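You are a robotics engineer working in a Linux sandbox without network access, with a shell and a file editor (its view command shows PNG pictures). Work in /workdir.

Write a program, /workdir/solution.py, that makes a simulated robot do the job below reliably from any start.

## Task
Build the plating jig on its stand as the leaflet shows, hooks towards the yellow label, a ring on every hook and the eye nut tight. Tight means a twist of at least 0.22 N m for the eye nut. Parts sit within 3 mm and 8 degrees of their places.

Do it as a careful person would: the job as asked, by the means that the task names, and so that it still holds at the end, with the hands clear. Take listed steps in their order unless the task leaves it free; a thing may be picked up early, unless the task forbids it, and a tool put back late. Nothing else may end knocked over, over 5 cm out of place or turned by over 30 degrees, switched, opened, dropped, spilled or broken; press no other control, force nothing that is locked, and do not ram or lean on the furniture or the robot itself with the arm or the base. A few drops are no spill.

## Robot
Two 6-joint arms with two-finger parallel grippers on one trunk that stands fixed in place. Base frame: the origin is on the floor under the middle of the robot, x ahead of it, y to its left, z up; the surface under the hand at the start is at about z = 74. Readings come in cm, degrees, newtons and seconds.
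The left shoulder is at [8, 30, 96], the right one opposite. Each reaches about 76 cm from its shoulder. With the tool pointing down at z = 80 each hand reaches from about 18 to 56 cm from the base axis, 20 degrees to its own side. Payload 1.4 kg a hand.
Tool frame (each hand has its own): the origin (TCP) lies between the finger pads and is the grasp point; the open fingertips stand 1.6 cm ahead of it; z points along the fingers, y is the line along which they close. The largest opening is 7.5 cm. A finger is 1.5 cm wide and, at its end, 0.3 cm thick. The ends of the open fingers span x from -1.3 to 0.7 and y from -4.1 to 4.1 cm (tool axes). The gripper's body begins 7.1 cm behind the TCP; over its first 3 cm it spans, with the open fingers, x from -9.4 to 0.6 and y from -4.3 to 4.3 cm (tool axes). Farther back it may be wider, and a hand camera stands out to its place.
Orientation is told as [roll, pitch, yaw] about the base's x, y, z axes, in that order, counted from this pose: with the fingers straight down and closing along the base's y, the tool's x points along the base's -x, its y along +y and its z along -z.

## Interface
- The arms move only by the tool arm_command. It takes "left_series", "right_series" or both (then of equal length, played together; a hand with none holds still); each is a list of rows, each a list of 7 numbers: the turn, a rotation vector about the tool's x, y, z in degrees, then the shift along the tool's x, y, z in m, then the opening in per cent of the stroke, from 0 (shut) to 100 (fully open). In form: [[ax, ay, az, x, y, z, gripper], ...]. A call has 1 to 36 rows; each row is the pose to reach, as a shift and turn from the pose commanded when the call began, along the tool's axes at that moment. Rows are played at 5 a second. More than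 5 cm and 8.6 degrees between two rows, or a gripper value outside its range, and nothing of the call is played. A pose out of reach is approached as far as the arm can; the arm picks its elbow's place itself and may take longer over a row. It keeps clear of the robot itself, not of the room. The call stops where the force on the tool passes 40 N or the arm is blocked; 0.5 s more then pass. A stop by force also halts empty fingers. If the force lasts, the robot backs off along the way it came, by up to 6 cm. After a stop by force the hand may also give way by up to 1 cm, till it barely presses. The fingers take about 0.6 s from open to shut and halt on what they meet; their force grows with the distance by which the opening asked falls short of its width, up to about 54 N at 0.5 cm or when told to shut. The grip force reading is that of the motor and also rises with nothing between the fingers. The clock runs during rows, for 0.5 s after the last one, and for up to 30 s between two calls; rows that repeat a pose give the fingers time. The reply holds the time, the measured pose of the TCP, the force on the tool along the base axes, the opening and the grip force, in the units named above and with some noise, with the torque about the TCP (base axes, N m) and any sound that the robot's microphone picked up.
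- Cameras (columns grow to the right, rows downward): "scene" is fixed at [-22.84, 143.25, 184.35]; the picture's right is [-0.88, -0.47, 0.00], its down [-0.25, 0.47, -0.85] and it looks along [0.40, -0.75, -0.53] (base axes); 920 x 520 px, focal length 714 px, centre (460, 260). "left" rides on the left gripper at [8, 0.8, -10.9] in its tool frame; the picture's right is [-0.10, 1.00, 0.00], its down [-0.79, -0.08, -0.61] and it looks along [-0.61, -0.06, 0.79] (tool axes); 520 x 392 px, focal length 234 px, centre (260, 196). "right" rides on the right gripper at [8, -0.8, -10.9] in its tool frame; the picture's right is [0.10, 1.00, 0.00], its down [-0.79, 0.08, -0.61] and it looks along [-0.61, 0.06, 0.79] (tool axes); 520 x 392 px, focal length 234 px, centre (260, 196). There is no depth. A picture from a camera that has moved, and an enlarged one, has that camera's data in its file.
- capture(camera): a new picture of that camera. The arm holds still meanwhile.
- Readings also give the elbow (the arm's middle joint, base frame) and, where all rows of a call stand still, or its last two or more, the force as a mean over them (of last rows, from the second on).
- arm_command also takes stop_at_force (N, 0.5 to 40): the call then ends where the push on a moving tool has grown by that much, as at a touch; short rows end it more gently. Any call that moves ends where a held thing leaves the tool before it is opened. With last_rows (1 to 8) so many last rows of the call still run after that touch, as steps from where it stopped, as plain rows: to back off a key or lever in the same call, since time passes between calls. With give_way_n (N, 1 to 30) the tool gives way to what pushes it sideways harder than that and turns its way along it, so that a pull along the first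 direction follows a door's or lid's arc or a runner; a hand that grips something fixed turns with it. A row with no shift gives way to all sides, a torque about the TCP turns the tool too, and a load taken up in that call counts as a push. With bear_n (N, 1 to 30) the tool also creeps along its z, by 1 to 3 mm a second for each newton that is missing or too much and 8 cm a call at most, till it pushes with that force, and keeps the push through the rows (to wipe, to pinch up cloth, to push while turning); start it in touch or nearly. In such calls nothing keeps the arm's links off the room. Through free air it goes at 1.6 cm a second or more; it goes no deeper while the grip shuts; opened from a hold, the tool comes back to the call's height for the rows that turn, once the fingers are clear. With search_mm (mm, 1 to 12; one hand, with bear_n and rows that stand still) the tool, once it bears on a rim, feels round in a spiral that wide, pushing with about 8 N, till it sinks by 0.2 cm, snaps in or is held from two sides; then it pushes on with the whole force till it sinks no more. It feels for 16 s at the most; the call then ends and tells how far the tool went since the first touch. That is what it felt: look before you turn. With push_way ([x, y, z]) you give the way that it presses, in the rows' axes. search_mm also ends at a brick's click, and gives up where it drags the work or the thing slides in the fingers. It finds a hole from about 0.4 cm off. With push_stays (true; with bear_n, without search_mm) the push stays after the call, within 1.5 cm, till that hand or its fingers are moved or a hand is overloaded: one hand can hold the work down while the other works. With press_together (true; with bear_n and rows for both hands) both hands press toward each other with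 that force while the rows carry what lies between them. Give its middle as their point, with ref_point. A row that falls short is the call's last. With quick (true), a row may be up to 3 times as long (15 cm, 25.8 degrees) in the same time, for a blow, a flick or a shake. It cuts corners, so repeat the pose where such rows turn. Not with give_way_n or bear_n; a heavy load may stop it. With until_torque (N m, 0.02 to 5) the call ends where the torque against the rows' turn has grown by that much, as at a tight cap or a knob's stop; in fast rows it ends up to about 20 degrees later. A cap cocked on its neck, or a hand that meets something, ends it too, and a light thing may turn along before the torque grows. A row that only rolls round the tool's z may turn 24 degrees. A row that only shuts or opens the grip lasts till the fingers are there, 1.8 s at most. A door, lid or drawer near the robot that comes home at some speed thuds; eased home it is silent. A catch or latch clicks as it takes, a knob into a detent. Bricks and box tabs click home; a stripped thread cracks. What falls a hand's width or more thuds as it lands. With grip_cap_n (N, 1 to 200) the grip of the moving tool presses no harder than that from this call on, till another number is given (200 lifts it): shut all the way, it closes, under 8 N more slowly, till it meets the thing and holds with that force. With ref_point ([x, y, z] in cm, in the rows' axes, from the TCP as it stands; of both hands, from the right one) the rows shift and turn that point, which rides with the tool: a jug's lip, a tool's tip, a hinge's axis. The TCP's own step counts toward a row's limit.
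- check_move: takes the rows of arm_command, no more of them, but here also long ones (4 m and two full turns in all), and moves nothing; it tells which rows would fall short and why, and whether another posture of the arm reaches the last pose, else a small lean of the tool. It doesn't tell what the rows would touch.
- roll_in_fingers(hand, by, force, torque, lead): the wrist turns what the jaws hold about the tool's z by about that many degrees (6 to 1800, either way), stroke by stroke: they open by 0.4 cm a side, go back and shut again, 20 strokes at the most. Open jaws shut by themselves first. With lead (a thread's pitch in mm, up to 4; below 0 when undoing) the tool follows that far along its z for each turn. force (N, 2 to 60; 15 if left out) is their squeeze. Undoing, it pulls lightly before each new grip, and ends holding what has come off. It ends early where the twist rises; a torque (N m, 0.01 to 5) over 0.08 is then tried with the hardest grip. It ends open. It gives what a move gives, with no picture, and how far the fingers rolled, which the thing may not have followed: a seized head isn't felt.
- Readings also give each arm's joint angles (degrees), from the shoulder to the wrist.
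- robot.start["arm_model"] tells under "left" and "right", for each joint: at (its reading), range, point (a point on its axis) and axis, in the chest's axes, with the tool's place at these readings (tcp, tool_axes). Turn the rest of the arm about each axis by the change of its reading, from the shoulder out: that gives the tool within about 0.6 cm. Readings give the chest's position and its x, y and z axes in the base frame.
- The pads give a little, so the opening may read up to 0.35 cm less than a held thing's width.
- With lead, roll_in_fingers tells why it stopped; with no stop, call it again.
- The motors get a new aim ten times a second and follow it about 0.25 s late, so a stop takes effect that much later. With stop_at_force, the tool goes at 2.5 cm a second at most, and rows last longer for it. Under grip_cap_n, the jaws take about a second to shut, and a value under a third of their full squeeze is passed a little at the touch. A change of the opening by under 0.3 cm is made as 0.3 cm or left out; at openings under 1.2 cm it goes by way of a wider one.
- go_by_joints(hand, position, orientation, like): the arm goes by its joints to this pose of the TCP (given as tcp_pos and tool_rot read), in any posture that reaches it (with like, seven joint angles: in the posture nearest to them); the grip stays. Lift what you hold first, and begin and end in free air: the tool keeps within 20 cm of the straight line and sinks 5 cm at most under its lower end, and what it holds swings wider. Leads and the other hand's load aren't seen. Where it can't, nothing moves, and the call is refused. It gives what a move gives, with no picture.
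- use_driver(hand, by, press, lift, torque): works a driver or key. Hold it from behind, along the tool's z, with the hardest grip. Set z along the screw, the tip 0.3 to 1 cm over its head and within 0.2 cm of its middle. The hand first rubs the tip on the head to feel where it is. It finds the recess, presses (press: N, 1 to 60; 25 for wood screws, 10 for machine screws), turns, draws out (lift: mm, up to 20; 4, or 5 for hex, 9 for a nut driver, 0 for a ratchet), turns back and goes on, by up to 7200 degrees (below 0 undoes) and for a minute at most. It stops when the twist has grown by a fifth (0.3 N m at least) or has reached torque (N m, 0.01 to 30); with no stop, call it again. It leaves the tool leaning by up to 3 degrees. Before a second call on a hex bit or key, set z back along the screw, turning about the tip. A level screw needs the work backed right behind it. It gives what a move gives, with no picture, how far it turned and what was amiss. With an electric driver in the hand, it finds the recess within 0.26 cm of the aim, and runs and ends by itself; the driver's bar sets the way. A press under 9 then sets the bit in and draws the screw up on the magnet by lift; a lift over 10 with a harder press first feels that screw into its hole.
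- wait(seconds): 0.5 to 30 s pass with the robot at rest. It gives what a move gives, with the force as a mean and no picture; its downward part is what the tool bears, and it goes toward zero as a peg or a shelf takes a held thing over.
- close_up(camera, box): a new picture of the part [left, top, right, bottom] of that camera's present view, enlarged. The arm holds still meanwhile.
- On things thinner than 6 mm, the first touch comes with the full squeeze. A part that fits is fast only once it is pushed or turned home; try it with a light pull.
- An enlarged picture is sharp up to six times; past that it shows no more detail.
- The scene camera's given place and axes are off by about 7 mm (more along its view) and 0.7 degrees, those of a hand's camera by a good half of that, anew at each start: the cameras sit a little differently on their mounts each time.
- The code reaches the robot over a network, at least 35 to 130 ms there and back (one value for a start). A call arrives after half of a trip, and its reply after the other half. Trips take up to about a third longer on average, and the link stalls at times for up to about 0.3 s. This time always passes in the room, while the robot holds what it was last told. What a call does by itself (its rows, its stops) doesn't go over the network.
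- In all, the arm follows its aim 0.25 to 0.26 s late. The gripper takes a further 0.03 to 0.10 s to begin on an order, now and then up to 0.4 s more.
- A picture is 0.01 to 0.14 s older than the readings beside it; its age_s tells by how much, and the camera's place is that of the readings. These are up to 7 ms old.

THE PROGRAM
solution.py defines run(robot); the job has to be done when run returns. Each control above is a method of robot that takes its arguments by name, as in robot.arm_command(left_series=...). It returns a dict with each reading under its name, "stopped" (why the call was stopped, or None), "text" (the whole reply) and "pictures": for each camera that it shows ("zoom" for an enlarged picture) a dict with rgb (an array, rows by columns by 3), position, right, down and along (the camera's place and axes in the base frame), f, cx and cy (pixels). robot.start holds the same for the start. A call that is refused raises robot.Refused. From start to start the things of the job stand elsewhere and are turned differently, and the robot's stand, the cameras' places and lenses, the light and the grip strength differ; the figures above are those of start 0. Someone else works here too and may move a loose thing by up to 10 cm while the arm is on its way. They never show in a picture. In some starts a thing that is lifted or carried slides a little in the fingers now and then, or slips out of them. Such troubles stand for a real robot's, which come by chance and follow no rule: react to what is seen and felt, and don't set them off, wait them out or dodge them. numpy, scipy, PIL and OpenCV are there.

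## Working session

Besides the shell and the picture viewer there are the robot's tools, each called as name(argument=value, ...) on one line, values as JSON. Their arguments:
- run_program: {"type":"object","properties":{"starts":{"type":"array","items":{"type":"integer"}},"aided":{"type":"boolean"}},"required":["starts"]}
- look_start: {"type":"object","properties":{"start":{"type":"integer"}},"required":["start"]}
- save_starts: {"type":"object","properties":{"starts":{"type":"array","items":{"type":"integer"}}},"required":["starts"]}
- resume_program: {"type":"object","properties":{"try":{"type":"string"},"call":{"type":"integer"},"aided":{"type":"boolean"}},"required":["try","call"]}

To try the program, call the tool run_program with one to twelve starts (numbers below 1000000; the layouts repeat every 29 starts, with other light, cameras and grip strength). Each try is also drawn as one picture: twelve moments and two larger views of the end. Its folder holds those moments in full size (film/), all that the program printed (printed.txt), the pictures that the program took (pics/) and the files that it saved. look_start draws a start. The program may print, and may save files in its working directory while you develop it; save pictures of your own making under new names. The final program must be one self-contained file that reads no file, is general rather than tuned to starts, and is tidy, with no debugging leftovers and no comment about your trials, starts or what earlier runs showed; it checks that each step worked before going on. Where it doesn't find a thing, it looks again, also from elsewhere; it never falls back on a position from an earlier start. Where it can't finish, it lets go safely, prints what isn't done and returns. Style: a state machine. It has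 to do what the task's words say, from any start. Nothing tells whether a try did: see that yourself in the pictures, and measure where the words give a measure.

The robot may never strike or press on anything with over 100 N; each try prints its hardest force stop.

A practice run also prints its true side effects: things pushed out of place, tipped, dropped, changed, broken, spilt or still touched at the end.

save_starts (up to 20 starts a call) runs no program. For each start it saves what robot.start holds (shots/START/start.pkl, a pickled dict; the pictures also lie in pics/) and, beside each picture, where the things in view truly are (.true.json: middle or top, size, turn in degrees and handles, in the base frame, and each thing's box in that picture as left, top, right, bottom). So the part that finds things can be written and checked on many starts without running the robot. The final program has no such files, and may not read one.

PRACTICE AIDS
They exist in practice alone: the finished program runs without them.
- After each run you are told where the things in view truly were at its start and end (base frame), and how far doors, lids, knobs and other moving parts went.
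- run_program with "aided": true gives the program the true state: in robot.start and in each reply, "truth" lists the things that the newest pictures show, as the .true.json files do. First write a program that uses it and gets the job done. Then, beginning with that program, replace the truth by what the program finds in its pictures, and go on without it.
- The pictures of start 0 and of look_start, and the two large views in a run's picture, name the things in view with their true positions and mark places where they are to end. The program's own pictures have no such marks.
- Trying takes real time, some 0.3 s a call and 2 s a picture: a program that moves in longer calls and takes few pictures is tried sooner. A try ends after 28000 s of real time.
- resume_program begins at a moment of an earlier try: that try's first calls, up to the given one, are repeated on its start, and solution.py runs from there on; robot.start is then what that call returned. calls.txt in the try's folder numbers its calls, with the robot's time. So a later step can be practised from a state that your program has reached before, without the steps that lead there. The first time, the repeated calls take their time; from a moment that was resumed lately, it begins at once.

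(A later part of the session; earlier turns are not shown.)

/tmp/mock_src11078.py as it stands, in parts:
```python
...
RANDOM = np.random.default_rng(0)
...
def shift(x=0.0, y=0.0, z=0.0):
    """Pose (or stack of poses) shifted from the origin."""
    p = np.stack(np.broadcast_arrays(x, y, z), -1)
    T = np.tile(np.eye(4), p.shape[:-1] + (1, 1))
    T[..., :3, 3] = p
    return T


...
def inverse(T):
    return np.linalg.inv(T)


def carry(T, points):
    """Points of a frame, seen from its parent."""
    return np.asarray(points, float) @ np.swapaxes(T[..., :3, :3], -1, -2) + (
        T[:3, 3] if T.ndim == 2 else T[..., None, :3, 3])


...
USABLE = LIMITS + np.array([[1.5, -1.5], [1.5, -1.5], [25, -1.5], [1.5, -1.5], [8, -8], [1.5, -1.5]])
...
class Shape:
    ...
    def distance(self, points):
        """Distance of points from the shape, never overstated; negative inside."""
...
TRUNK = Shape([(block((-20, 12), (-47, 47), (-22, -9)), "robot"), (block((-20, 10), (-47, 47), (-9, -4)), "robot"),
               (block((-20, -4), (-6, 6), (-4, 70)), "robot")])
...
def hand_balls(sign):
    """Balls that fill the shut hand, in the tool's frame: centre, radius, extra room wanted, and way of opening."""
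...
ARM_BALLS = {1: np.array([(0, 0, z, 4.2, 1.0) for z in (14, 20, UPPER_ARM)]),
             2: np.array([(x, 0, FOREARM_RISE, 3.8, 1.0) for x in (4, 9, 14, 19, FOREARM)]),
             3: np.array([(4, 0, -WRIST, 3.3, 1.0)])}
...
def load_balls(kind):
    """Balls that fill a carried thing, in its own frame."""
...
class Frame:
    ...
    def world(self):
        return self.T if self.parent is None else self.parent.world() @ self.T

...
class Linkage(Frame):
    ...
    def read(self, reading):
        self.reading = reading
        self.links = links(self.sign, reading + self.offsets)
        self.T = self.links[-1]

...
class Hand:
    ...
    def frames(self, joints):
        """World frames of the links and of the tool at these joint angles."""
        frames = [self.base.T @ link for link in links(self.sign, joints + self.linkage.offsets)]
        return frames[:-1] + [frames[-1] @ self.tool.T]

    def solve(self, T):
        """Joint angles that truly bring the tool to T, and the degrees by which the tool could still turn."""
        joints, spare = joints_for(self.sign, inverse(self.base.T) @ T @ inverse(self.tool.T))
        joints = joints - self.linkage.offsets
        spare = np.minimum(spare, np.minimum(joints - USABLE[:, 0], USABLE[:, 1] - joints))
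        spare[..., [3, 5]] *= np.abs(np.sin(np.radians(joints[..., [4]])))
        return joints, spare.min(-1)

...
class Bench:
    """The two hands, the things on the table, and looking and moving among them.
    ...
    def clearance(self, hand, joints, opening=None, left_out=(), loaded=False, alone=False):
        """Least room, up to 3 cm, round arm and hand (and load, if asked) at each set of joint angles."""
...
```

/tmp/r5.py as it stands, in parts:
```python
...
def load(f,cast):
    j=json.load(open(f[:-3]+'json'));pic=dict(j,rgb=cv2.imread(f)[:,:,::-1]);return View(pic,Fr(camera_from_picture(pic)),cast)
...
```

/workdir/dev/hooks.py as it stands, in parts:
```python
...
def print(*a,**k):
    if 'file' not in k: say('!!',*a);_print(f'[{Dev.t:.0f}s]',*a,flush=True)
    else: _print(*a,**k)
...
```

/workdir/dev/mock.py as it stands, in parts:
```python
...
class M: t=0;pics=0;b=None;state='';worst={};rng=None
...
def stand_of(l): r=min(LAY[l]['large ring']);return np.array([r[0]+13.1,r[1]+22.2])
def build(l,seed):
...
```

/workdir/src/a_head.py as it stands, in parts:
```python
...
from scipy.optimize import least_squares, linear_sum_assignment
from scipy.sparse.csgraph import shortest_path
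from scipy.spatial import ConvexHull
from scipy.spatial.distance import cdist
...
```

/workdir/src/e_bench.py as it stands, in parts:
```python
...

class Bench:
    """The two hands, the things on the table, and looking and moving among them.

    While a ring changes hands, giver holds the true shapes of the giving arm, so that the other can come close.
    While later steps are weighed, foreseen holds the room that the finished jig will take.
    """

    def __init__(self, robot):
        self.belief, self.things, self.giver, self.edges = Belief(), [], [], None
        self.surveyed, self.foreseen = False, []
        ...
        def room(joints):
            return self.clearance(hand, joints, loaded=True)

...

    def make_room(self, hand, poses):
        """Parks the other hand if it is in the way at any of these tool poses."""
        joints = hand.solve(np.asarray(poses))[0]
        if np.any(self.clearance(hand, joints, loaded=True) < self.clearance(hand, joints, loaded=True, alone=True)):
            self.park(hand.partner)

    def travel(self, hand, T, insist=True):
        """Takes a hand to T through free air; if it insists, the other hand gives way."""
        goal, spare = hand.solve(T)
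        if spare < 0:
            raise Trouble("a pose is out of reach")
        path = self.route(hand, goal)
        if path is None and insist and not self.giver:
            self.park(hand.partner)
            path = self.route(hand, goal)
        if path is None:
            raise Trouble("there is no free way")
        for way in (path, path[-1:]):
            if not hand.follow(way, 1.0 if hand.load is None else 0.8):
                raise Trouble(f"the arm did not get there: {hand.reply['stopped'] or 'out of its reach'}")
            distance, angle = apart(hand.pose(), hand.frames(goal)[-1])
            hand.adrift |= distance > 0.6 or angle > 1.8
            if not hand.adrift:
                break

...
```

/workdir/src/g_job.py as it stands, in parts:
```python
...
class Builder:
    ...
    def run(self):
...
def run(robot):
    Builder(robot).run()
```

```bash
cd /workdir; cat > /tmp/dbg.py <<'E'
import sys;args=sys.argv[1:];sys.argv=['x'];__name__='m'
exec(open('/workdir/dev/mock.py').read())
_route=Bench.route
def who(be,hand,q):
    fr=hand.frames(q);B=hand_balls(hand.sign);op=max(hand.width,hand.opening)
    if hand.load is not None:
        cb=load_balls(hand.load.kind);B=np.vstack([B,np.c_[carry(hand.load.T,cb[:,:3]),cb[:,3:]]])
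    c=carry(fr[-1],B[:,:3])+op/2*B[:,5:]*fr[-1][:3,1]
    c=np.vstack([c]+[carry(fr[k],p[:,:3]) for k,p in ARM_BALLS.items()]);r=np.r_[B[:,3]+B[:,4],np.concatenate([p[:,3]+p[:,4] for p in ARM_BALLS.values()])]
    o=[]
    for n,s,T in [(t.kind,t.shape,t.world()) for t in be.things if t is not hand.load and not t.lost]+[('trunk',TRUNK,be.chest)]:
        d=s.distance(carry(inverse(T),c))-r;o.append((round(d.min(),1),n,int(d.argmin())))
    return sorted(o)[:2]
def route(self,hand,goal,*a):
    t=time.process_time();r=_route(self,hand,goal,*a);t=time.process_time()-t
    if r is None or t>3:
        print('   route',M.state,hand.side,hand.load and hand.load.kind,'FAIL'*(r is None),'%.0fs'%t,hand.joints,goal,self.clearance(hand,[hand.joints,goal],loaded=True),who(self,hand,hand.joints),who(self,hand,goal),flush=True)
        pickle.dump((hand.side,hand.joints,goal),open('/tmp/last_route.pkl','wb'))
    return r
Bench.route=route
for a in args:
    l,_,seed=a.partition(':');l=int(l);M.t=M.pics=0;M.worst={};M.cpu={};M.seq=[]
    b=build(l,int(seed or l));print('---',l,stand_of(l));b.run()
    print(' '.join(M.seq),'| t',round(M.t),'pics',M.pics,M.worst,{k:round(v) for k,v in M.cpu.items() if v>3},flush=True)
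E
(V=1 N=1 timeout 280 python /tmp/dbg.py 5 > /tmp/m_a.txt 2>&1 &  V=1 N=1 timeout 280 python /tmp/dbg.py 0 > /tmp/m_b.txt 2>&1; wait); cut -c1-260 /tmp/m_a.txt /tmp/m_b.txt
```

```text
--- 5 [49.5 23.5]
Ltu [58.5 14.6 77. ] [ 0.8  0.2 -0.5] 0.0 [49.5 23.5 78.6] t 0
Ltu~ [57.  22.1 77. ] [ 0.4  0.7 -0.6] 0.0 [41.4  9.9 77. ] t 45
   route reach left None  4s [ 12.3  16.8 145.5 -42.4  98.8   8.3] [ 24.7  56.6  65.8  48.2 141.4  84.5] [2.1 1.4] [(np.float64(2.1), 'tube', 0), (np.float64(2.6), 'stand', 0)] [(np.float64(1.4), 'stand', 34), (np.float64(1.9), 'tube', 1)]
Lba> [69.5 49.1 74. ] [ 0.4  0.6 -0.7] 3 [57.7 50.9 74. ] t 76
   route reach left None FAIL 9s [  9.3  25.8 125.    1.6  39.3 -57.2] [ -0.2  61.2  62.2  22.  123.4  45. ] [1.7 1.9] [(np.float64(1.7), 'tube', 0), (np.float64(2.2), 'stand', 75)] [(np.float64(1.9), 'tube', 66), (np.float64(2.0), 'bar', 3)]
   route reach left None FAIL 9s [  9.3  25.8 125.    1.6  39.3 -57.2] [ -0.2  61.2  62.2  22.  123.4  45. ] [1.7 1.9] [(np.float64(1.7), 'tube', 0), (np.float64(2.2), 'stand', 75)] [(np.float64(1.9), 'tube', 66), (np.float64(2.0), 'bar', 3)]
reach: there is no free way
Lba> [69.5 49.1 74. ] [ 0.4  0.6 -0.7] 3 [57.7 50.9 74. ] t 76
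   route reach left None FAIL 8s [  9.3  25.8 125.    1.6  39.3 -57.2] [ -0.2  61.2  62.2  22.  123.4  45. ] [1.7 1.9] [(np.float64(1.7), 'tube', 0), (np.float64(2.2), 'stand', 75)] [(np.float64(1.9), 'tube', 66), (np.float64(2.0), 'bar', 3)]
   route reach left None FAIL 8s [  9.3  25.8 125.    1.6  39.3 -57.2] [ -0.2  61.2  62.2  22.  123.4  45. ] [1.7 1.9] [(np.float64(1.7), 'tube', 0), (np.float64(2.2), 'stand', 75)] [(np.float64(1.9), 'tube', 66), (np.float64(2.0), 'bar', 3)]
reach: there is no free way
Lba> [69.5 49.1 74. ] [ 0.4  0.6 -0.7] 3 [57.7 50.9 74. ] t 76
   route reach left None FAIL 9s [  9.3  25.8 125.    1.6  39.3 -57.2] [ -0.2  61.2  62.2  22.  123.4  45. ] [1.7 1.9] [(np.float64(1.7), 'tube', 0), (np.float64(2.2), 'stand', 75)] [(np.float64(1.9), 'tube', 66), (np.float64(2.0), 'bar', 3)]
   route reach left None FAIL 8s [  9.3  25.8 125.    1.6  39.3 -57.2] [ -0.2  61.2  62.2  22.  123.4  45. ] [1.7 1.9] [(np.float64(1.7), 'tube', 0), (np.float64(2.2), 'stand', 75)] [(np.float64(1.9), 'tube', 66), (np.float64(2.0), 'bar', 3)]
reach: there is no free way
Lba> [69.5 49.1 74. ] [ 0.4  0.6 -0.7] 3 [57.7 50.9 74. ] t 76
   route reach left None FAIL 8s [  9.3  25.8 125.    1.6  39.3 -57.2] [ -0.2  61.2  62.2  22.  123.4  45. ] [1.7 1.9] [(np.float64(1.7), 'tube', 0), (np.float64(2.2), 'stand', 75)] [(np.float64(1.9), 'tube', 66), (np.float64(2.0), 'bar', 3)]
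   route reach left None FAIL 9s [  9.3  25.8 125.    1.6  39.3 -57.2] [ -0.2  61.2  62.2  22.  123.4  45. ] [1.7 1.9] [(np.float64(1.7), 'tube', 0), (np.float64(2.2), 'stand', 75)] [(np.float64(1.9), 'tube', 66), (np.float64(2.0), 'bar', 3)]
reach: there is no free way
Lba> [69.5 49.1 74. ] [ 0.4  0.6 -0.7] 3 [57.7 50.9 74. ] t 76
   route reach left None FAIL 8s [  9.3  25.8 125.    1.6  39.3 -57.2] [ -0.2  61.2  62.2  22.  123.4  45. ] [1.7 1.9] [(np.float64(1.7), 'tube', 0), (np.float64(2.2), 'stand', 75)] [(np.float64(1.9), 'tube', 66), (np.float64(2.0), 'bar', 3)]
   route reach left None FAIL 8s [  9.3  25.8 125.    1.6  39.3 -57.2] [ -0.2  61.2  62.2  22.  123.4  45. ] [1.7 1.9] [(np.float64(1.7), 'tube', 0), (np.float64(2.2), 'stand', 75)] [(np.float64(1.9), 'tube', 66), (np.float64(2.0), 'bar', 3)]
reach: there is no free way
Lba> [69.5 49.1 74. ] [ 0.4  0.6 -0.7] 3 [57.7 50.9 74. ] t 76
   route reach left None FAIL 8s [  9.3  25.8 125.    1.6  39.3 -57.2] [ -0.2  61.2  62.2  22.  123.4  45. ] [1.7 1.9] [(np.float64(1.7), 'tube', 0), (np.float64(2.2), 'stand', 75)] [(np.float64(1.9), 'tube', 66), (np.float64(2.0), 'bar', 3)]
   route reach left None FAIL 8s [  9.3  25.8 125.    1.6  39.3 -57.2] [ -0.2  61.2  62.2  22.  123.4  45. ] [1.7 1.9] [(np.float64(1.7), 'tube', 0), (np.float64(2.2), 'stand', 75)] [(np.float64(1.9), 'tube', 66), (np.float64(2.0), 'bar', 3)]
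reach: there is no free way
Lba> [69.5 49.1 74. ] [ 0.5  0.4 -0.7] 5 [57.7 50.9 74. ] t 76
   route reach left None FAIL 8s [  9.3  25.8 125.    1.6  39.3 -57.2] [ -3.1  56.8  70.   14.1 112.8  31.3] [1.7 2. ] [(np.float64(1.7), 'tube', 0), (np.float64(2.2), 'stand', 75)] [(np.float64(2.0), 'bar', 3), (np.float64(2.7), 'tube', 66)]
   route reach left None FAIL 8s [  9.3  25.8 125.    1.6  39.3 -57.2] [ -3.1  56.8  70.   14.1 112.8  31.3] [1.7 2. ] [(np.float64(1.7), 'tube', 0), (np.float64(2.2), 'stand', 75)] [(np.float64(2.0), 'bar', 3), (np.float64(2.7), 'tube', 66)]
reach: there is no free way
Lba> [69.5 49.1 74. ] [ 0.4  0.6 -0.7] 3 [57.7 50.9 74. ] t 76
   route reach left None FAIL 8s [  9.3  25.8 125.    1.6  39.3 -57.2] [ -0.2  61.2  62.2  22.  123.4  45. ] [1.7 1.9] [(np.float64(1.7), 'tube', 0), (np.float64(2.2), 'stand', 75)] [(np.float64(1.9), 'tube', 66), (np.float64(2.0), 'bar', 3)]
   route reach left None FAIL 8s [  9.3  25.8 125.    1.6  39.3 -57.2] [ -0.2  61.2  62.2  22.  123.4  45. ] [1.7 1.9] [(np.float64(1.7), 'tube', 0), (np.float64(2.2), 'stand', 75)] [(np.float64(1.9), 'tube', 66), (np.float64(2.0), 'bar', 3)]
reach: there is no free way
Lba> [69.5 49.1 74. ] [ 0.4  0.6 -0.7] 3 [57.7 50.9 74. ] t 76
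   route reach left None FAIL 8s [  9.3  25.8 125.    1.6  39.3 -57.2] [ -0.2  61.2  62.2  22.  123.4  45. ] [1.7 1.9] [(np.float64(1.7), 'tube', 0), (np.float64(2.2), 'stand', 75)] [(np.float64(1.9), 'tube', 66), (np.float64(2.0), 'bar', 3)]
   route reach left None FAIL 9s [  9.3  25.8 125.    1.6  39.3 -57.2] [ -0.2  61.2  62.2  22.  123.4  45. ] [1.7 1.9] [(np.float64(1.7), 'tube', 0), (np.float64(2.2), 'stand', 75)] [(np.float64(1.9), 'tube', 66), (np.float64(2.0), 'bar', 3)]
reach: there is no free way
Not done: 3 x bar, 2 x tube, 1 x washer, 1 x nut
Ltu Ltu~ Lba> Lba> Lba> Lba> Lba> Lba> Lba> Lba> Lba> <give_up> | t 81 pics 13 {} {'choose': 3, 'reach': 156}
--- 0 [59.5  8.5]
Ltu [66.3 -5.4 77. ] [ 0.8 -0.1 -0.5] 0.0 [59.5  8.5 78.6] t 0
Lba> [72.2 36.8 74. ] [ 0.5 -0.4 -0.7] 0.5 [65.5 26.9 74. ] t 46
Lba~ [65.5 26.9 74. ] [ 0.4  0.5 -0.7] 0.2 [38.8  6.2 74. ] t 66
   route bring left bar FAIL 12s [ 10.8  67.5  49.3  41.8 129.1  54.6] [ 41.3  22.4 134.8 -11.6 108.7  22.1] [2.6 3. ] [(np.float64(2.6), 'bar', 94), (np.float64(3.8), 'stand', 66)] [(np.float64(3.0), 'trunk', 66), (np.float64(3.6), 'tube', 67)]
   route bring left bar FAIL 12s [ 10.8  67.5  49.3  41.8 129.1  54.6] [ 41.3  22.4 134.8 -11.6 108.7  22.1] [2.6 3. ] [(np.float64(2.6), 'bar', 94), (np.float64(3.8), 'stand', 66)] [(np.float64(3.0), 'trunk', 66), (np.float64(3.6), 'tube', 67)]
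bring: there is no free way
   route bring left bar FAIL 12s [ 10.8  67.5  49.3  41.8 129.1  54.6] [ 41.3  22.4 134.8 -11.6 108.7  22.1] [2.6 3. ] [(np.float64(2.6), 'bar', 94), (np.float64(3.8), 'stand', 66)] [(np.float64(3.0), 'trunk', 66), (np.float64(3.6), 'tube', 67)]
   route bring left bar FAIL 12s [ 10.8  67.5  49.3  41.8 129.1  54.6] [ 41.3  22.4 134.8 -11.6 108.7  22.1] [2.6 3. ] [(np.float64(2.6), 'bar', 94), (np.float64(3.8), 'stand', 66)] [(np.float64(3.0), 'trunk', 66), (np.float64(3.6), 'tube', 67)]
bring: there is no free way
   route bring left bar  8s [ 10.8  67.5  49.3  41.8 129.1  54.6] [ 41.3  22.4 134.8 -11.6 108.7  22.1] [2.6 3. ] [(np.float64(2.6), 'bar', 94), (np.float64(3.8), 'stand', 66)] [(np.float64(3.0), 'trunk', 66), (np.float64(3.6), 'tube', 67)]
Lba~ [37.1 34.5 74. ] [ 0.1  0.5 -0.9] 0.0 [41.5 37.2 74. ] t 96
Lba [41.5 37.2 74. ] [ 0.8 -0.1 -0.6] 0.2 [59.5  8.5 81.6] t 116
Lla [ 46.4 -13.7  77.3] [ 0.2 -0.6 -0.8] 0.3955578512396694 [57.  20.5 80.1] t 159
Lla [ 50.6 -13.7  77.3] [ 0.3 -0.7 -0.7] 0.0625 [57.  12.5 80.1] t 197
Rla [ 54.8 -13.7  77.3] [ 0.2  0.3 -0.9] 0.4947314049586777 [57.  -3.5 80.1] t 234
Rla [ 59.  -13.7  77.3] [ 0.3  0.7 -0.7] 0.0625 [57.   4.5 80.1] t 262
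Ltu [41.3 -6.6 77. ] [-0.1 -0.8 -0.5] 0.0 [59.5  8.5 86.2] t 295
Lba [38.8  6.2 74. ] [ 0.7 -0.2 -0.7] 0.2 [59.5  8.5 89.2] t 340
Rtr [ 46.4 -21.5  76.7] [ 0.7 -0.4 -0.6] 0.8955578512396694 [57.   4.5 87.6] t 375
Rtr [ 54.8 -21.5  76.7] [ 0.   0.6 -0.8] 0.3330578512396694 [57.  -3.5 87.6] t 413
   route reach right None FAIL 19s [ 42.5  55.4  90.6 -56.2  85.7 -19.8] [-11.2  71.1  43.2  72.4  51.6  75.1] [1.6 2.8] [(np.float64(1.6), 'bar', 13), (np.float64(3.1), 'triangle ring', 2)] [(np.float64(2.8), 'small ring', 17), (np.float64(3.2), 'triangle rin
   route reach right None FAIL 19s [ 42.5  55.4  90.6 -56.2  85.7 -19.8] [-11.2  71.1  43.2  72.4  51.6  75.1] [1.6 2.8] [(np.float64(1.6), 'bar', 13), (np.float64(3.1), 'triangle ring', 2)] [(np.float64(2.8), 'small ring', 17), (np.float64(3.2), 'triangle rin
reach: there is no free way
Rtr [ 54.8 -21.5  76.7] [ 0.   0.6 -0.8] 0.3330578512396694 [57.  -3.5 87.6] t 416
   route reach right None FAIL 20s [ 42.5  55.4  90.6 -56.2  85.7 -19.8] [-11.2  71.1  43.2  72.4  51.6  75.1] [1.6 2.8] [(np.float64(1.6), 'bar', 13), (np.float64(3.1), 'triangle ring', 2)] [(np.float64(2.8), 'small ring', 17), (np.float64(3.2), 'triangle rin
   route reach right None FAIL 15s [ 42.5  55.4  90.6 -56.2  85.7 -19.8] [-11.2  71.1  43.2  72.4  51.6  75.1] [1.6 2.8] [(np.float64(1.6), 'bar', 13), (np.float64(3.1), 'triangle ring', 2)] [(np.float64(2.8), 'small ring', 17), (np.float64(3.2), 'triangle rin
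reach: there is no free way
Rtr [ 54.8 -21.5  76.7] [ 0.   0.6 -0.8] 0.3330578512396694 [57.  -3.5 87.6] t 416
   route reach right None FAIL 16s [ 42.5  55.4  90.6 -56.2  85.7 -19.8] [-11.2  71.1  43.2  72.4  51.6  75.1] [1.6 2.8] [(np.float64(1.6), 'bar', 13), (np.float64(3.1), 'triangle ring', 2)] [(np.float64(2.8), 'small ring', 17), (np.float64(3.2), 'triangle rin
   route reach right None FAIL 16s [ 42.5  55.4  90.6 -56.2  85.7 -19.8] [-11.2  71.1  43.2  72.4  51.6  75.1] [1.6 2.8] [(np.float64(1.6), 'bar', 13), (np.float64(3.1), 'triangle ring', 2)] [(np.float64(2.8), 'small ring', 17), (np.float64(3.2), 'triangle rin
reach: there is no free way
Rtr [ 54.8 -21.5  76.7] [ 0.   0.6 -0.8] 0.3330578512396694 [57.  -3.5 87.6] t 416
   route reach right None FAIL 16s [ 42.5  55.4  90.6 -56.2  85.7 -19.8] [-11.2  71.1  43.2  72.4  51.6  75.1] [1.6 2.8] [(np.float64(1.6), 'bar', 13), (np.float64(3.1), 'triangle ring', 2)] [(np.float64(2.8), 'small ring', 17), (np.float64(3.2), 'triangle rin
   route reach right None FAIL 16s [ 42.5  55.4  90.6 -56.2  85.7 -19.8] [-11.2  71.1  43.2  72.4  51.6  75.1] [1.6 2.8] [(np.float64(1.6), 'bar', 13), (np.float64(3.1), 'triangle ring', 2)] [(np.float64(2.8), 'small ring', 17), (np.float64(3.2), 'triangle rin
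reach: there is no free way
Rtr [ 54.8 -21.5  76.7] [ 0.   0.6 -0.8] 0.3330578512396694 [57.  -3.5 87.6] t 416
   route reach right None FAIL 16s [ 42.5  55.4  90.6 -56.2  85.7 -19.8] [-11.2  71.1  43.2  72.4  51.6  75.1] [1.6 2.8] [(np.float64(1.6), 'bar', 13), (np.float64(3.1), 'triangle ring', 2)] [(np.float64(2.8), 'small ring', 17), (np.float64(3.2), 'triangle rin
   route reach right None FAIL 16s [ 42.5  55.4  90.6 -56.2  85.7 -19.8] [-11.2  71.1  43.2  72.4  51.6  75.1] [1.6 2.8] [(np.float64(1.6), 'bar', 13), (np.float64(3.1), 'triangle ring', 2)] [(np.float64(2.8), 'small ring', 17), (np.float64(3.2), 'triangle rin
reach: there is no free way
Rtr [ 50.6 -21.5  76.7] [ 0.7 -0.4 -0.6] 0.8955578512396694 [57.   4.5 87.6] t 416
Rtr [ 54.8 -21.5  76.7] [ 0.   0.6 -0.8] 0.3330578512396694 [57.  -3.5 87.6] t 451
   route reach right None  4s [ 26.2  42.2 120.  -72.9  71.4 -12.7] [-11.2  71.1  43.2  72.4  51.6  75.1] [1.9 2.8] [(np.float64(1.9), 'bar', 13), (np.float64(2.1), 'rack', 66)] [(np.float64(2.8), 'small ring', 17), (np.float64(3.2), 'triangle ring', 3)]
Rtr [ 59.  -21.5  76.7] [ 0.2  0.6 -0.8] 0.09555785123966942 [57.  12.5 87.6] t 487
=Ltr [46.1  2.  90.1] [ 0.1 -0.9 -0.5] 0.5955578512396694 [57.  12.5 87.6] t 509
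Ltu [46.6 21.9 77. ] [ 0.4 -0.7 -0.5] 0.0 [59.5  8.5 93.8] t 555
Lba~ [49.8 40.8 74. ] [-0.1  0.5 -0.9] 0.0 [48.5 40.5 74. ] t 590
Lba [48.5 40.5 74. ] [ 0.5  0.6 -0.6] 0.2 [59.5  8.5 96.8] t 616
Rsm [ 54.8 -29.3  76.6] [ 0.2 -0.1 -1. ] 0.3955578512396694 [57.  -3.5 96. ] t 650
Rsm [ 50.6 -29.3  76.6] [ 0.2 -0.1 -1. ] 0.3955578512396694 [57.   4.5 96. ] t 681
Rsm [ 59.  -29.3  76.6] [ 0.7  0.2 -0.7] 0.8955578512396694 [57.  20.5 96. ] t 717
   route bring right small ring  10s [  3.3  36.4 110.2 -11.7  84.  -98.5] [ 44.7  54.4  85.9 -68.7  89.7  -0.7] [1.8 1.7] [(np.float64(1.8), 'rack', 79), (np.float64(5.7), 'leaflet', 77)] [(np.float64(1.7), 'bar', 3), (np.float64(6.1), 'bar', 74)]
Lsm [ 46.4 -29.3  76.6] [ 0.7 -0.6 -0.4] 0.8955578512396694 [57.  12.5 96. ] t 756
Lwa [45.9 -2.8 74.2] [ 0.8 -0.1 -0.6] 0.5 [59.5  8.5 98.7] t 800
Rnu~ [ 36.5 -34.5  74. ] [ 0.4 -0.2 -0.9] 0 [ 36.1 -31.7  74. ] t 827
Lnu [ 36.1 -31.7  74. ] [ 0.4 -0.7 -0.6] 0 [59.5  8.5 99.5] t 847
The jig is built.
Ltu Lba> Lba~ Lba~ Lba Lla Lla Rla Rla Ltu Lba Rtr Rtr Rtr Rtr Rtr Rtr Rtr Rtr Rtr =Ltr Ltu Lba~ Lba Rsm Rsm Rsm Lsm Lwa Rnu~ Lnu <face_nut> | t 1116 pics 243 {'seat': (np.float64(-0.2), 'tr')} {'choose': 41, 'reach': 184, 'bring': 74}
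```

```bash
cd /workdir; cat > /tmp/e4.py <<'E'
import sys;sys.path.insert(0,'/workdir/dev');from ed import sub
s=open('/workdir/src/e_bench.py').read()
a=s.index('    def route(self');b=s.index('    def make_room')
s=s[:a]+s[b:]
s=s.replace('self.route(hand, goal)','Route(self, hand, goal).find()')
s=s.replace('''class Bench:
''','''class Route:
    """Seeks a free way in joint angles, with random trees that grow from both of its ends."""

    sweep = np.array([1, 1, 0.8, 0.5, 0.4, 0.25])

    def __init__(self, bench, hand, goal):
        self.bench, self.hand, self.ends = bench, hand, np.array([hand.joints, goal])
        self.room_at_ends = bench.clearance(hand, self.ends, loaded=True)

    def advance(self, a, b, margin=1.5):
        """How far the arm gets from a straight towards b; near the ends of the way less room will do."""
        way = np.linspace(a, b, int(np.abs(b - a) @ self.sweep / 1.2) + 2)
        needed = np.minimum((self.room_at_ends - 0.15 + 0.08 * cdist(way, self.ends)).min(1), margin)
        for first in range(0, len(way), 24):
            tight = self.bench.clearance(self.hand, way[first:first + 24], loaded=True) < needed[first:first + 24]
            if tight.any():
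                return way[max(first + tight.argmax() - 3, 0)]
        return b

    def targets(self, count):
        """Postures to grow towards: the tool drawn up and back from either end, and others, ever farther afield."""
        hand, share = self.hand, RANDOM.uniform(-0.2, 1.2, (count, 1)).clip(0, 1)
        joints = self.ends[0] + share * (self.ends[1] - self.ends[0])
        retreats = RANDOM.uniform((-16, -10, 0), (2, 10, 26), (count, 3)) * RANDOM.uniform(0.3, 1, (count, 1))
        joints[::2] = hand.solve(shift(*retreats.T) @ hand.frames(joints)[-1])[0][::2]
        widths = np.linspace(10, 50, count) * RANDOM.uniform(0, 1, count)
        joints = np.clip(joints + widths[:, None] * RANDOM.normal(size=(count, 6)), *(USABLE + [5, -5]).T)
        same, spare = hand.solve(hand.frames(joints)[-1])
        joints = joints[(spare > 1) & (np.abs(same - joints).max(1) < 1) & (np.abs(joints[:, 0]) < 100)]
        return joints[self.bench.clearance(hand, joints, loaded=True) > 2.5] if len(joints) else joints

    def grow(self, tree, target):
        """Extends the nearest branch of a tree towards the target; returns the new branch."""
        branch = min(tree, key=lambda branch: np.abs(branch[-1] - target) @ self.sweep)
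        tree.append(branch + [self.advance(branch[-1], target)])
        return tree[-1]

    def shortened(self, way):
        """The way backwards, with its corners cut where that leaves ample room."""
        way, short = [each for a, b in zip(way, way[1:]) for each in (a, (a + b) / 2)] + way[-1:], []
        while way:
            short.append(way.pop())
            way = way[:next((k + 1 for k, point in enumerate(way[:-2])
                             if self.advance(short[-1], point, 2.4) is point), len(way))]
        return [point for before, point, after in zip([np.inf] + short, short, short[1:] + [np.inf])
                if not np.allclose(before + after, 2 * point)]

    def find(self):
        """The waypoints after the start, or None."""
        start, goal = self.ends
        if self.advance(start, goal) is goal:
            return self.ends[1:]
        trees = [[start]], [[goal]]
        for count, target in enumerate(self.targets(500)):
            side = count % 2
            mine = self.grow(trees[side], target)
            theirs = self.grow(trees[1 - side], mine[-1])
            if theirs[-1] is mine[-1]:
                way = mine + theirs[-2::-1]
                for _ in range(4 + side):
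                    way = self.shortened(way)
                return np.array(way[1:])
        return None


class Bench:
''')
open('/workdir/src/e_bench.py','w').write(s)
sub('a_head','from scipy.sparse.csgraph import shortest_path\n','')
sub('/tmp/dbg.py','_route=Bench.route','_route=Route.find')
sub('/tmp/dbg.py','''def route(self,hand,goal,*a):
    t=time.process_time();r=_route(self,hand,goal,*a);t=time.process_time()-t
''','''def route(me):
    t=time.process_time();r=_route(me);t=time.process_time()-t;self,hand,goal=me.bench,me.hand,me.ends[1]
    if r is not None and len(r)>1:
        w=np.vstack([hand.joints,r]);M.routes.append((len(r),round((np.abs(np.diff(w,axis=0))@me.sweep).sum()/(np.abs(w[0]-w[-1])@me.sweep),1),round(t,1)))
        assert np.allclose(r[-1],goal)
''')
sub('/tmp/dbg.py','Bench.route=route','Route.find=route;M.routes=[]')
open('/tmp/dbg.py','a').write("    print(*[(a,float(b),c) for a,b,c in M.routes]);M.routes=[]\n")
E
python /tmp/e4.py; (N=1 timeout 280 python /tmp/dbg.py 5 2 > /tmp/m_a.txt 2>&1 &  N=1 timeout 280 python /tmp/dbg.py 0 24 > /tmp/m_b.txt 2>&1; wait); cut -c1-1260 /tmp/m_a.txt /tmp/m_b.txt
```

```text
--- 5 [49.5 23.5]
Not done: 1 x bar, 1 x washer, 1 x nut
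Ltu Ltu~ Lba~ Lba Rla Lla Lla Lla Ltu Lba Rtr Rtr =Ltr Rtr Ltr Ltu <rethink> <rethink> <rethink> <give_up> | t 676 pics 149 {'seat': (np.float64(-0.58), 'tr'), 'release': (np.float64(-1.01), 'tr'), 'reach': (np.float64(-0.69), 'tu')} {'choose': 25, 'reach': 5, 'bring': 8}
(2, 1.1, 0.3) (2, 1.0, 0.2) (5, 1.2, 0.8) (2, 1.4, 0.7) (2, 1.0, 0.1) (2, 1.0, 0.2) (2, 1.1, 0.2) (4, 1.1, 0.5) (2, 2.4, 0.2) (2, 2.1, 0.2) (4, 1.5, 0.8) (5, 2.0, 1.0) (3, 1.5, 0.5) (2, 1.5, 0.2) (3, 1.9, 0.7) (3, 1.1, 0.4) (2, 1.2, 0.1) (2, 1.4, 0.2) (4, 1.7, 1.1) (3, 1.5, 0.4) (2, 1.3, 0.2) (3, 1.7, 0.4) (2, 1.0, 0.2) (2, 1.1, 0.2) (2, 1.1, 0.1) (2, 1.0, 0.3) (4, 1.2, 1.0) (3, 1.2, 0.4) (3, 1.4, 0.4)
--- 2 [49.5 18.5]
The jig is built.
Ltu Lba Rla Lla Rla Lla Ltu Lba~ Lba Rtr Rtr Ltr Rtr Ltu Lba~ Lba Rsm Rsm Lsm Lsm Lwa Lnu <face_nut> <face_nut> <face_nut> <face_nut> | t 1100 pics 239 {'seat': (np.float64(-0.2), 'tr'), 'slide': (np.float64(-0.07), 'wa')} {'choose': 40, 'reach': 6, 'bring': 10}
(2, 1.0, 0.3) (2, 1.2, 0.2) (2, 1.9, 0.2) (2, 1.6, 0.2) (2, 1.3, 0.2) (2, 1.3, 0.2) (3, 1.7, 0.7) (2, 2.1, 0.3) (2, 1.0, 0.2) (2, 1.0, 0.3) (2, 1.2, 0.3) (2, 1.3, 0.2) (2, 1.2, 0.2) (2, 1.2, 0.2) (2, 1.0, 0.1) (3, 1.3, 0.4) (2, 1.1, 0.2) (2, 1.0, 0.2) (3, 1.2, 0.4) (2, 1.0, 0.2) (3, 1.9, 0.6) (3, 1.5, 0.6) (3, 1.1, 0.9) (2, 1.4, 0.2) (3, 1.1, 0.4) (3, 1.0, 0.6) (3, 1.2, 0.4) (2, 1.0, 0.2) (2, 1.4, 0.2) (2, 1.5, 0.2) (2, 1.0, 0.3) (4, 1.0, 0.9) (3, 1.5, 0.5) (4, 1.1, 1.2) (2, 1.0, 0.3) (3, 1.5, 0.5) (2, 1.1, 0.3) (2, 1.4, 0.3) (2, 1.2, 0.2) (2, 1.0, 0.2)
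--- 0 [59.5  8.5]
The jig is built.
Ltu Lba> Lba~ Lba Lla Lla Rla Rla Ltu Lba~ Lba Rtr Rtr Ltr Rtr =Ltr Ltu Lba~ Lba Rsm Rsm Rsm Lsm Lwa Rnu~ Lnu <face_nut> | t 1122 pics 243 {'seat': (np.float64(-0.17), 'tr')} {'choose': 36, 'reach': 5, 'bring': 7}
(2, 1.1, 0.4) (2, 2.4, 0.2) (2, 1.3, 0.3) (2, 1.4, 0.2) (2, 1.0, 0.2) (3, 1.1, 0.3) (2, 1.0, 0.3) (2, 1.8, 0.4) (2, 1.3, 0.3) (2, 2.2, 0.2) (3, 1.5, 0.6) (2, 1.1, 0.2) (2, 1.2, 0.1) (2, 1.2, 0.1) (2, 1.3, 0.2) (3, 1.1, 0.5) (4, 1.4, 0.9) (2, 1.0, 0.2) (5, 1.6, 1.1) (2, 1.1, 0.3) (2, 1.0, 0.2) (2, 1.5, 0.2) (2, 1.0, 0.2) (2, 1.2, 0.1) (2, 1.1, 0.4) (2, 1.0, 0.2) (2, 1.6, 0.2) (2, 1.2, 0.3) (3, 1.2, 0.7) (2, 1.0, 0.7) (2, 1.0, 0.4) (2, 1.0, 0.3) (2, 1.4, 0.3) (2, 1.4, 0.3) (2, 1.2, 0.1) (2, 1.0, 0.2)
--- 24 [59.5  8.5]
The jig is built.
Ltu Lba> Lba Lla Rla Rla Lla Ltu Lba Rtr Rtr Rtr =Ltr Rtr =Ltr Ltu Lba Rsm Rsm Rsm Rsm Rwa~ Lwa Rnu~ Lnu <face_nut> | t 1104 pics 241 {'slide': (np.float64(-0.02), 'wa')} {'choose': 24, 'reach': 7, 'bring': 7}
(2, 1.0, 0.2) (2, 1.2, 0.2) (3, 1.3, 0.4) (2, 1.4, 0.1) (2, 1.3, 0.3) (2, 1.2, 0.3) (4, 3.2, 0.5) (2, 1.0, 0.2) (2, 2.5, 0.3) (2, 1.8, 0.3) (5, 1.0, 0.5) (3, 1.2, 0.3) (3, 1.2, 0.3) (2, 1.0, 0.3) (3, 1.7, 0.4) (2, 1.7, 0.1) (4, 1.2, 0.8) (4, 1.6, 0.7) (2, 1.0, 0.2) (2, 1.0, 0.2) (2, 1.0, 0.2) (3, 1.0, 0.3) (2, 1.0, 0.2) (2, 1.1, 0.3) (2, 1.1, 0.3) (2, 1.2, 0.1) (3, 1.4, 0.3) (3, 1.2, 0.4) (2, 2.1, 0.6) (3, 1.2, 0.3) (3, 1.0, 0.7) (5, 1.1, 2.7) (2, 1.1, 0.3) (2, 1.0, 0.2)
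```

```bash
cd /workdir; ls; wc -l src/*; cat mk.sh; cat /tmp/dbg.py
```

```text
dev
log.txt
mk.sh
mont.py
pics
runs
shots
solution.py
src
src_v019
start0
v
   183 src/a_head.py
   218 src/b_shapes.py
   468 src/c_vision.py
   263 src/d_hand.py
   528 src/e_bench.py
   403 src/f_plan.py
   654 src/g_job.py
  2717 total
#!/bin/bash
cd /workdir; cat src/*.py "$@" > solution.py; python -c "import ast;ast.parse(open('solution.py').read())"
import sys;args=sys.argv[1:];sys.argv=['x'];__name__='m'
exec(open('/workdir/dev/mock.py').read())
_route=Route.find
def who(be,hand,q):
    fr=hand.frames(q);B=hand_balls(hand.sign);op=max(hand.width,hand.opening)
    if hand.load is not None:
        cb=load_balls(hand.load.kind);B=np.vstack([B,np.c_[carry(hand.load.T,cb[:,:3]),cb[:,3:]]])
    c=carry(fr[-1],B[:,:3])+op/2*B[:,5:]*fr[-1][:3,1]
    c=np.vstack([c]+[carry(fr[k],p[:,:3]) for k,p in ARM_BALLS.items()]);r=np.r_[B[:,3]+B[:,4],np.concatenate([p[:,3]+p[:,4] for p in ARM_BALLS.values()])]
    o=[]
    for n,s,T in [(t.kind,t.shape,t.world()) for t in be.things if t is not hand.load and not t.lost]+[('trunk',TRUNK,be.chest)]:
        d=s.distance(carry(inverse(T),c))-r;o.append((round(d.min(),1),n,int(d.argmin())))
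    return sorted(o)[:2]
def route(me):
    t=time.process_time();r=_route(me);t=time.process_time()-t;self,hand,goal=me.bench,me.hand,me.ends[1]
    if r is not None and len(r)>1:
        w=np.vstack([hand.joints,r]);M.routes.append((len(r),round((np.abs(np.diff(w,axis=0))@me.sweep).sum()/(np.abs(w[0]-w[-1])@me.sweep),1),round(t,1)))
        assert np.allclose(r[-1],goal)
    if r is None or t>3:
        print('   route',M.state,hand.side,hand.load and hand.load.kind,'FAIL'*(r is None),'%.0fs'%t,hand.joints,goal,self.clearance(hand,[hand.joints,goal],loaded=True),who(self,hand,hand.joints),who(self,hand,goal),flush=True)
        pickle.dump((hand.side,hand.joints,goal),open('/tmp/last_route.pkl','wb'))
    return r
Route.find=route;M.routes=[]
for a in args:
    l,_,seed=a.partition(':');l=int(l);M.t=M.pics=0;M.worst={};M.cpu={};M.seq=[]
    b=build(l,int(seed or l));print('---',l,stand_of(l));b.run()
    print(' '.join(M.seq),'| t',round(M.t),'pics',M.pics,M.worst,{k:round(v) for k,v in M.cpu.items() if v>3},flush=True)
    print(*[(a,float(b),c) for a,b,c in M.routes]);M.routes=[]
```

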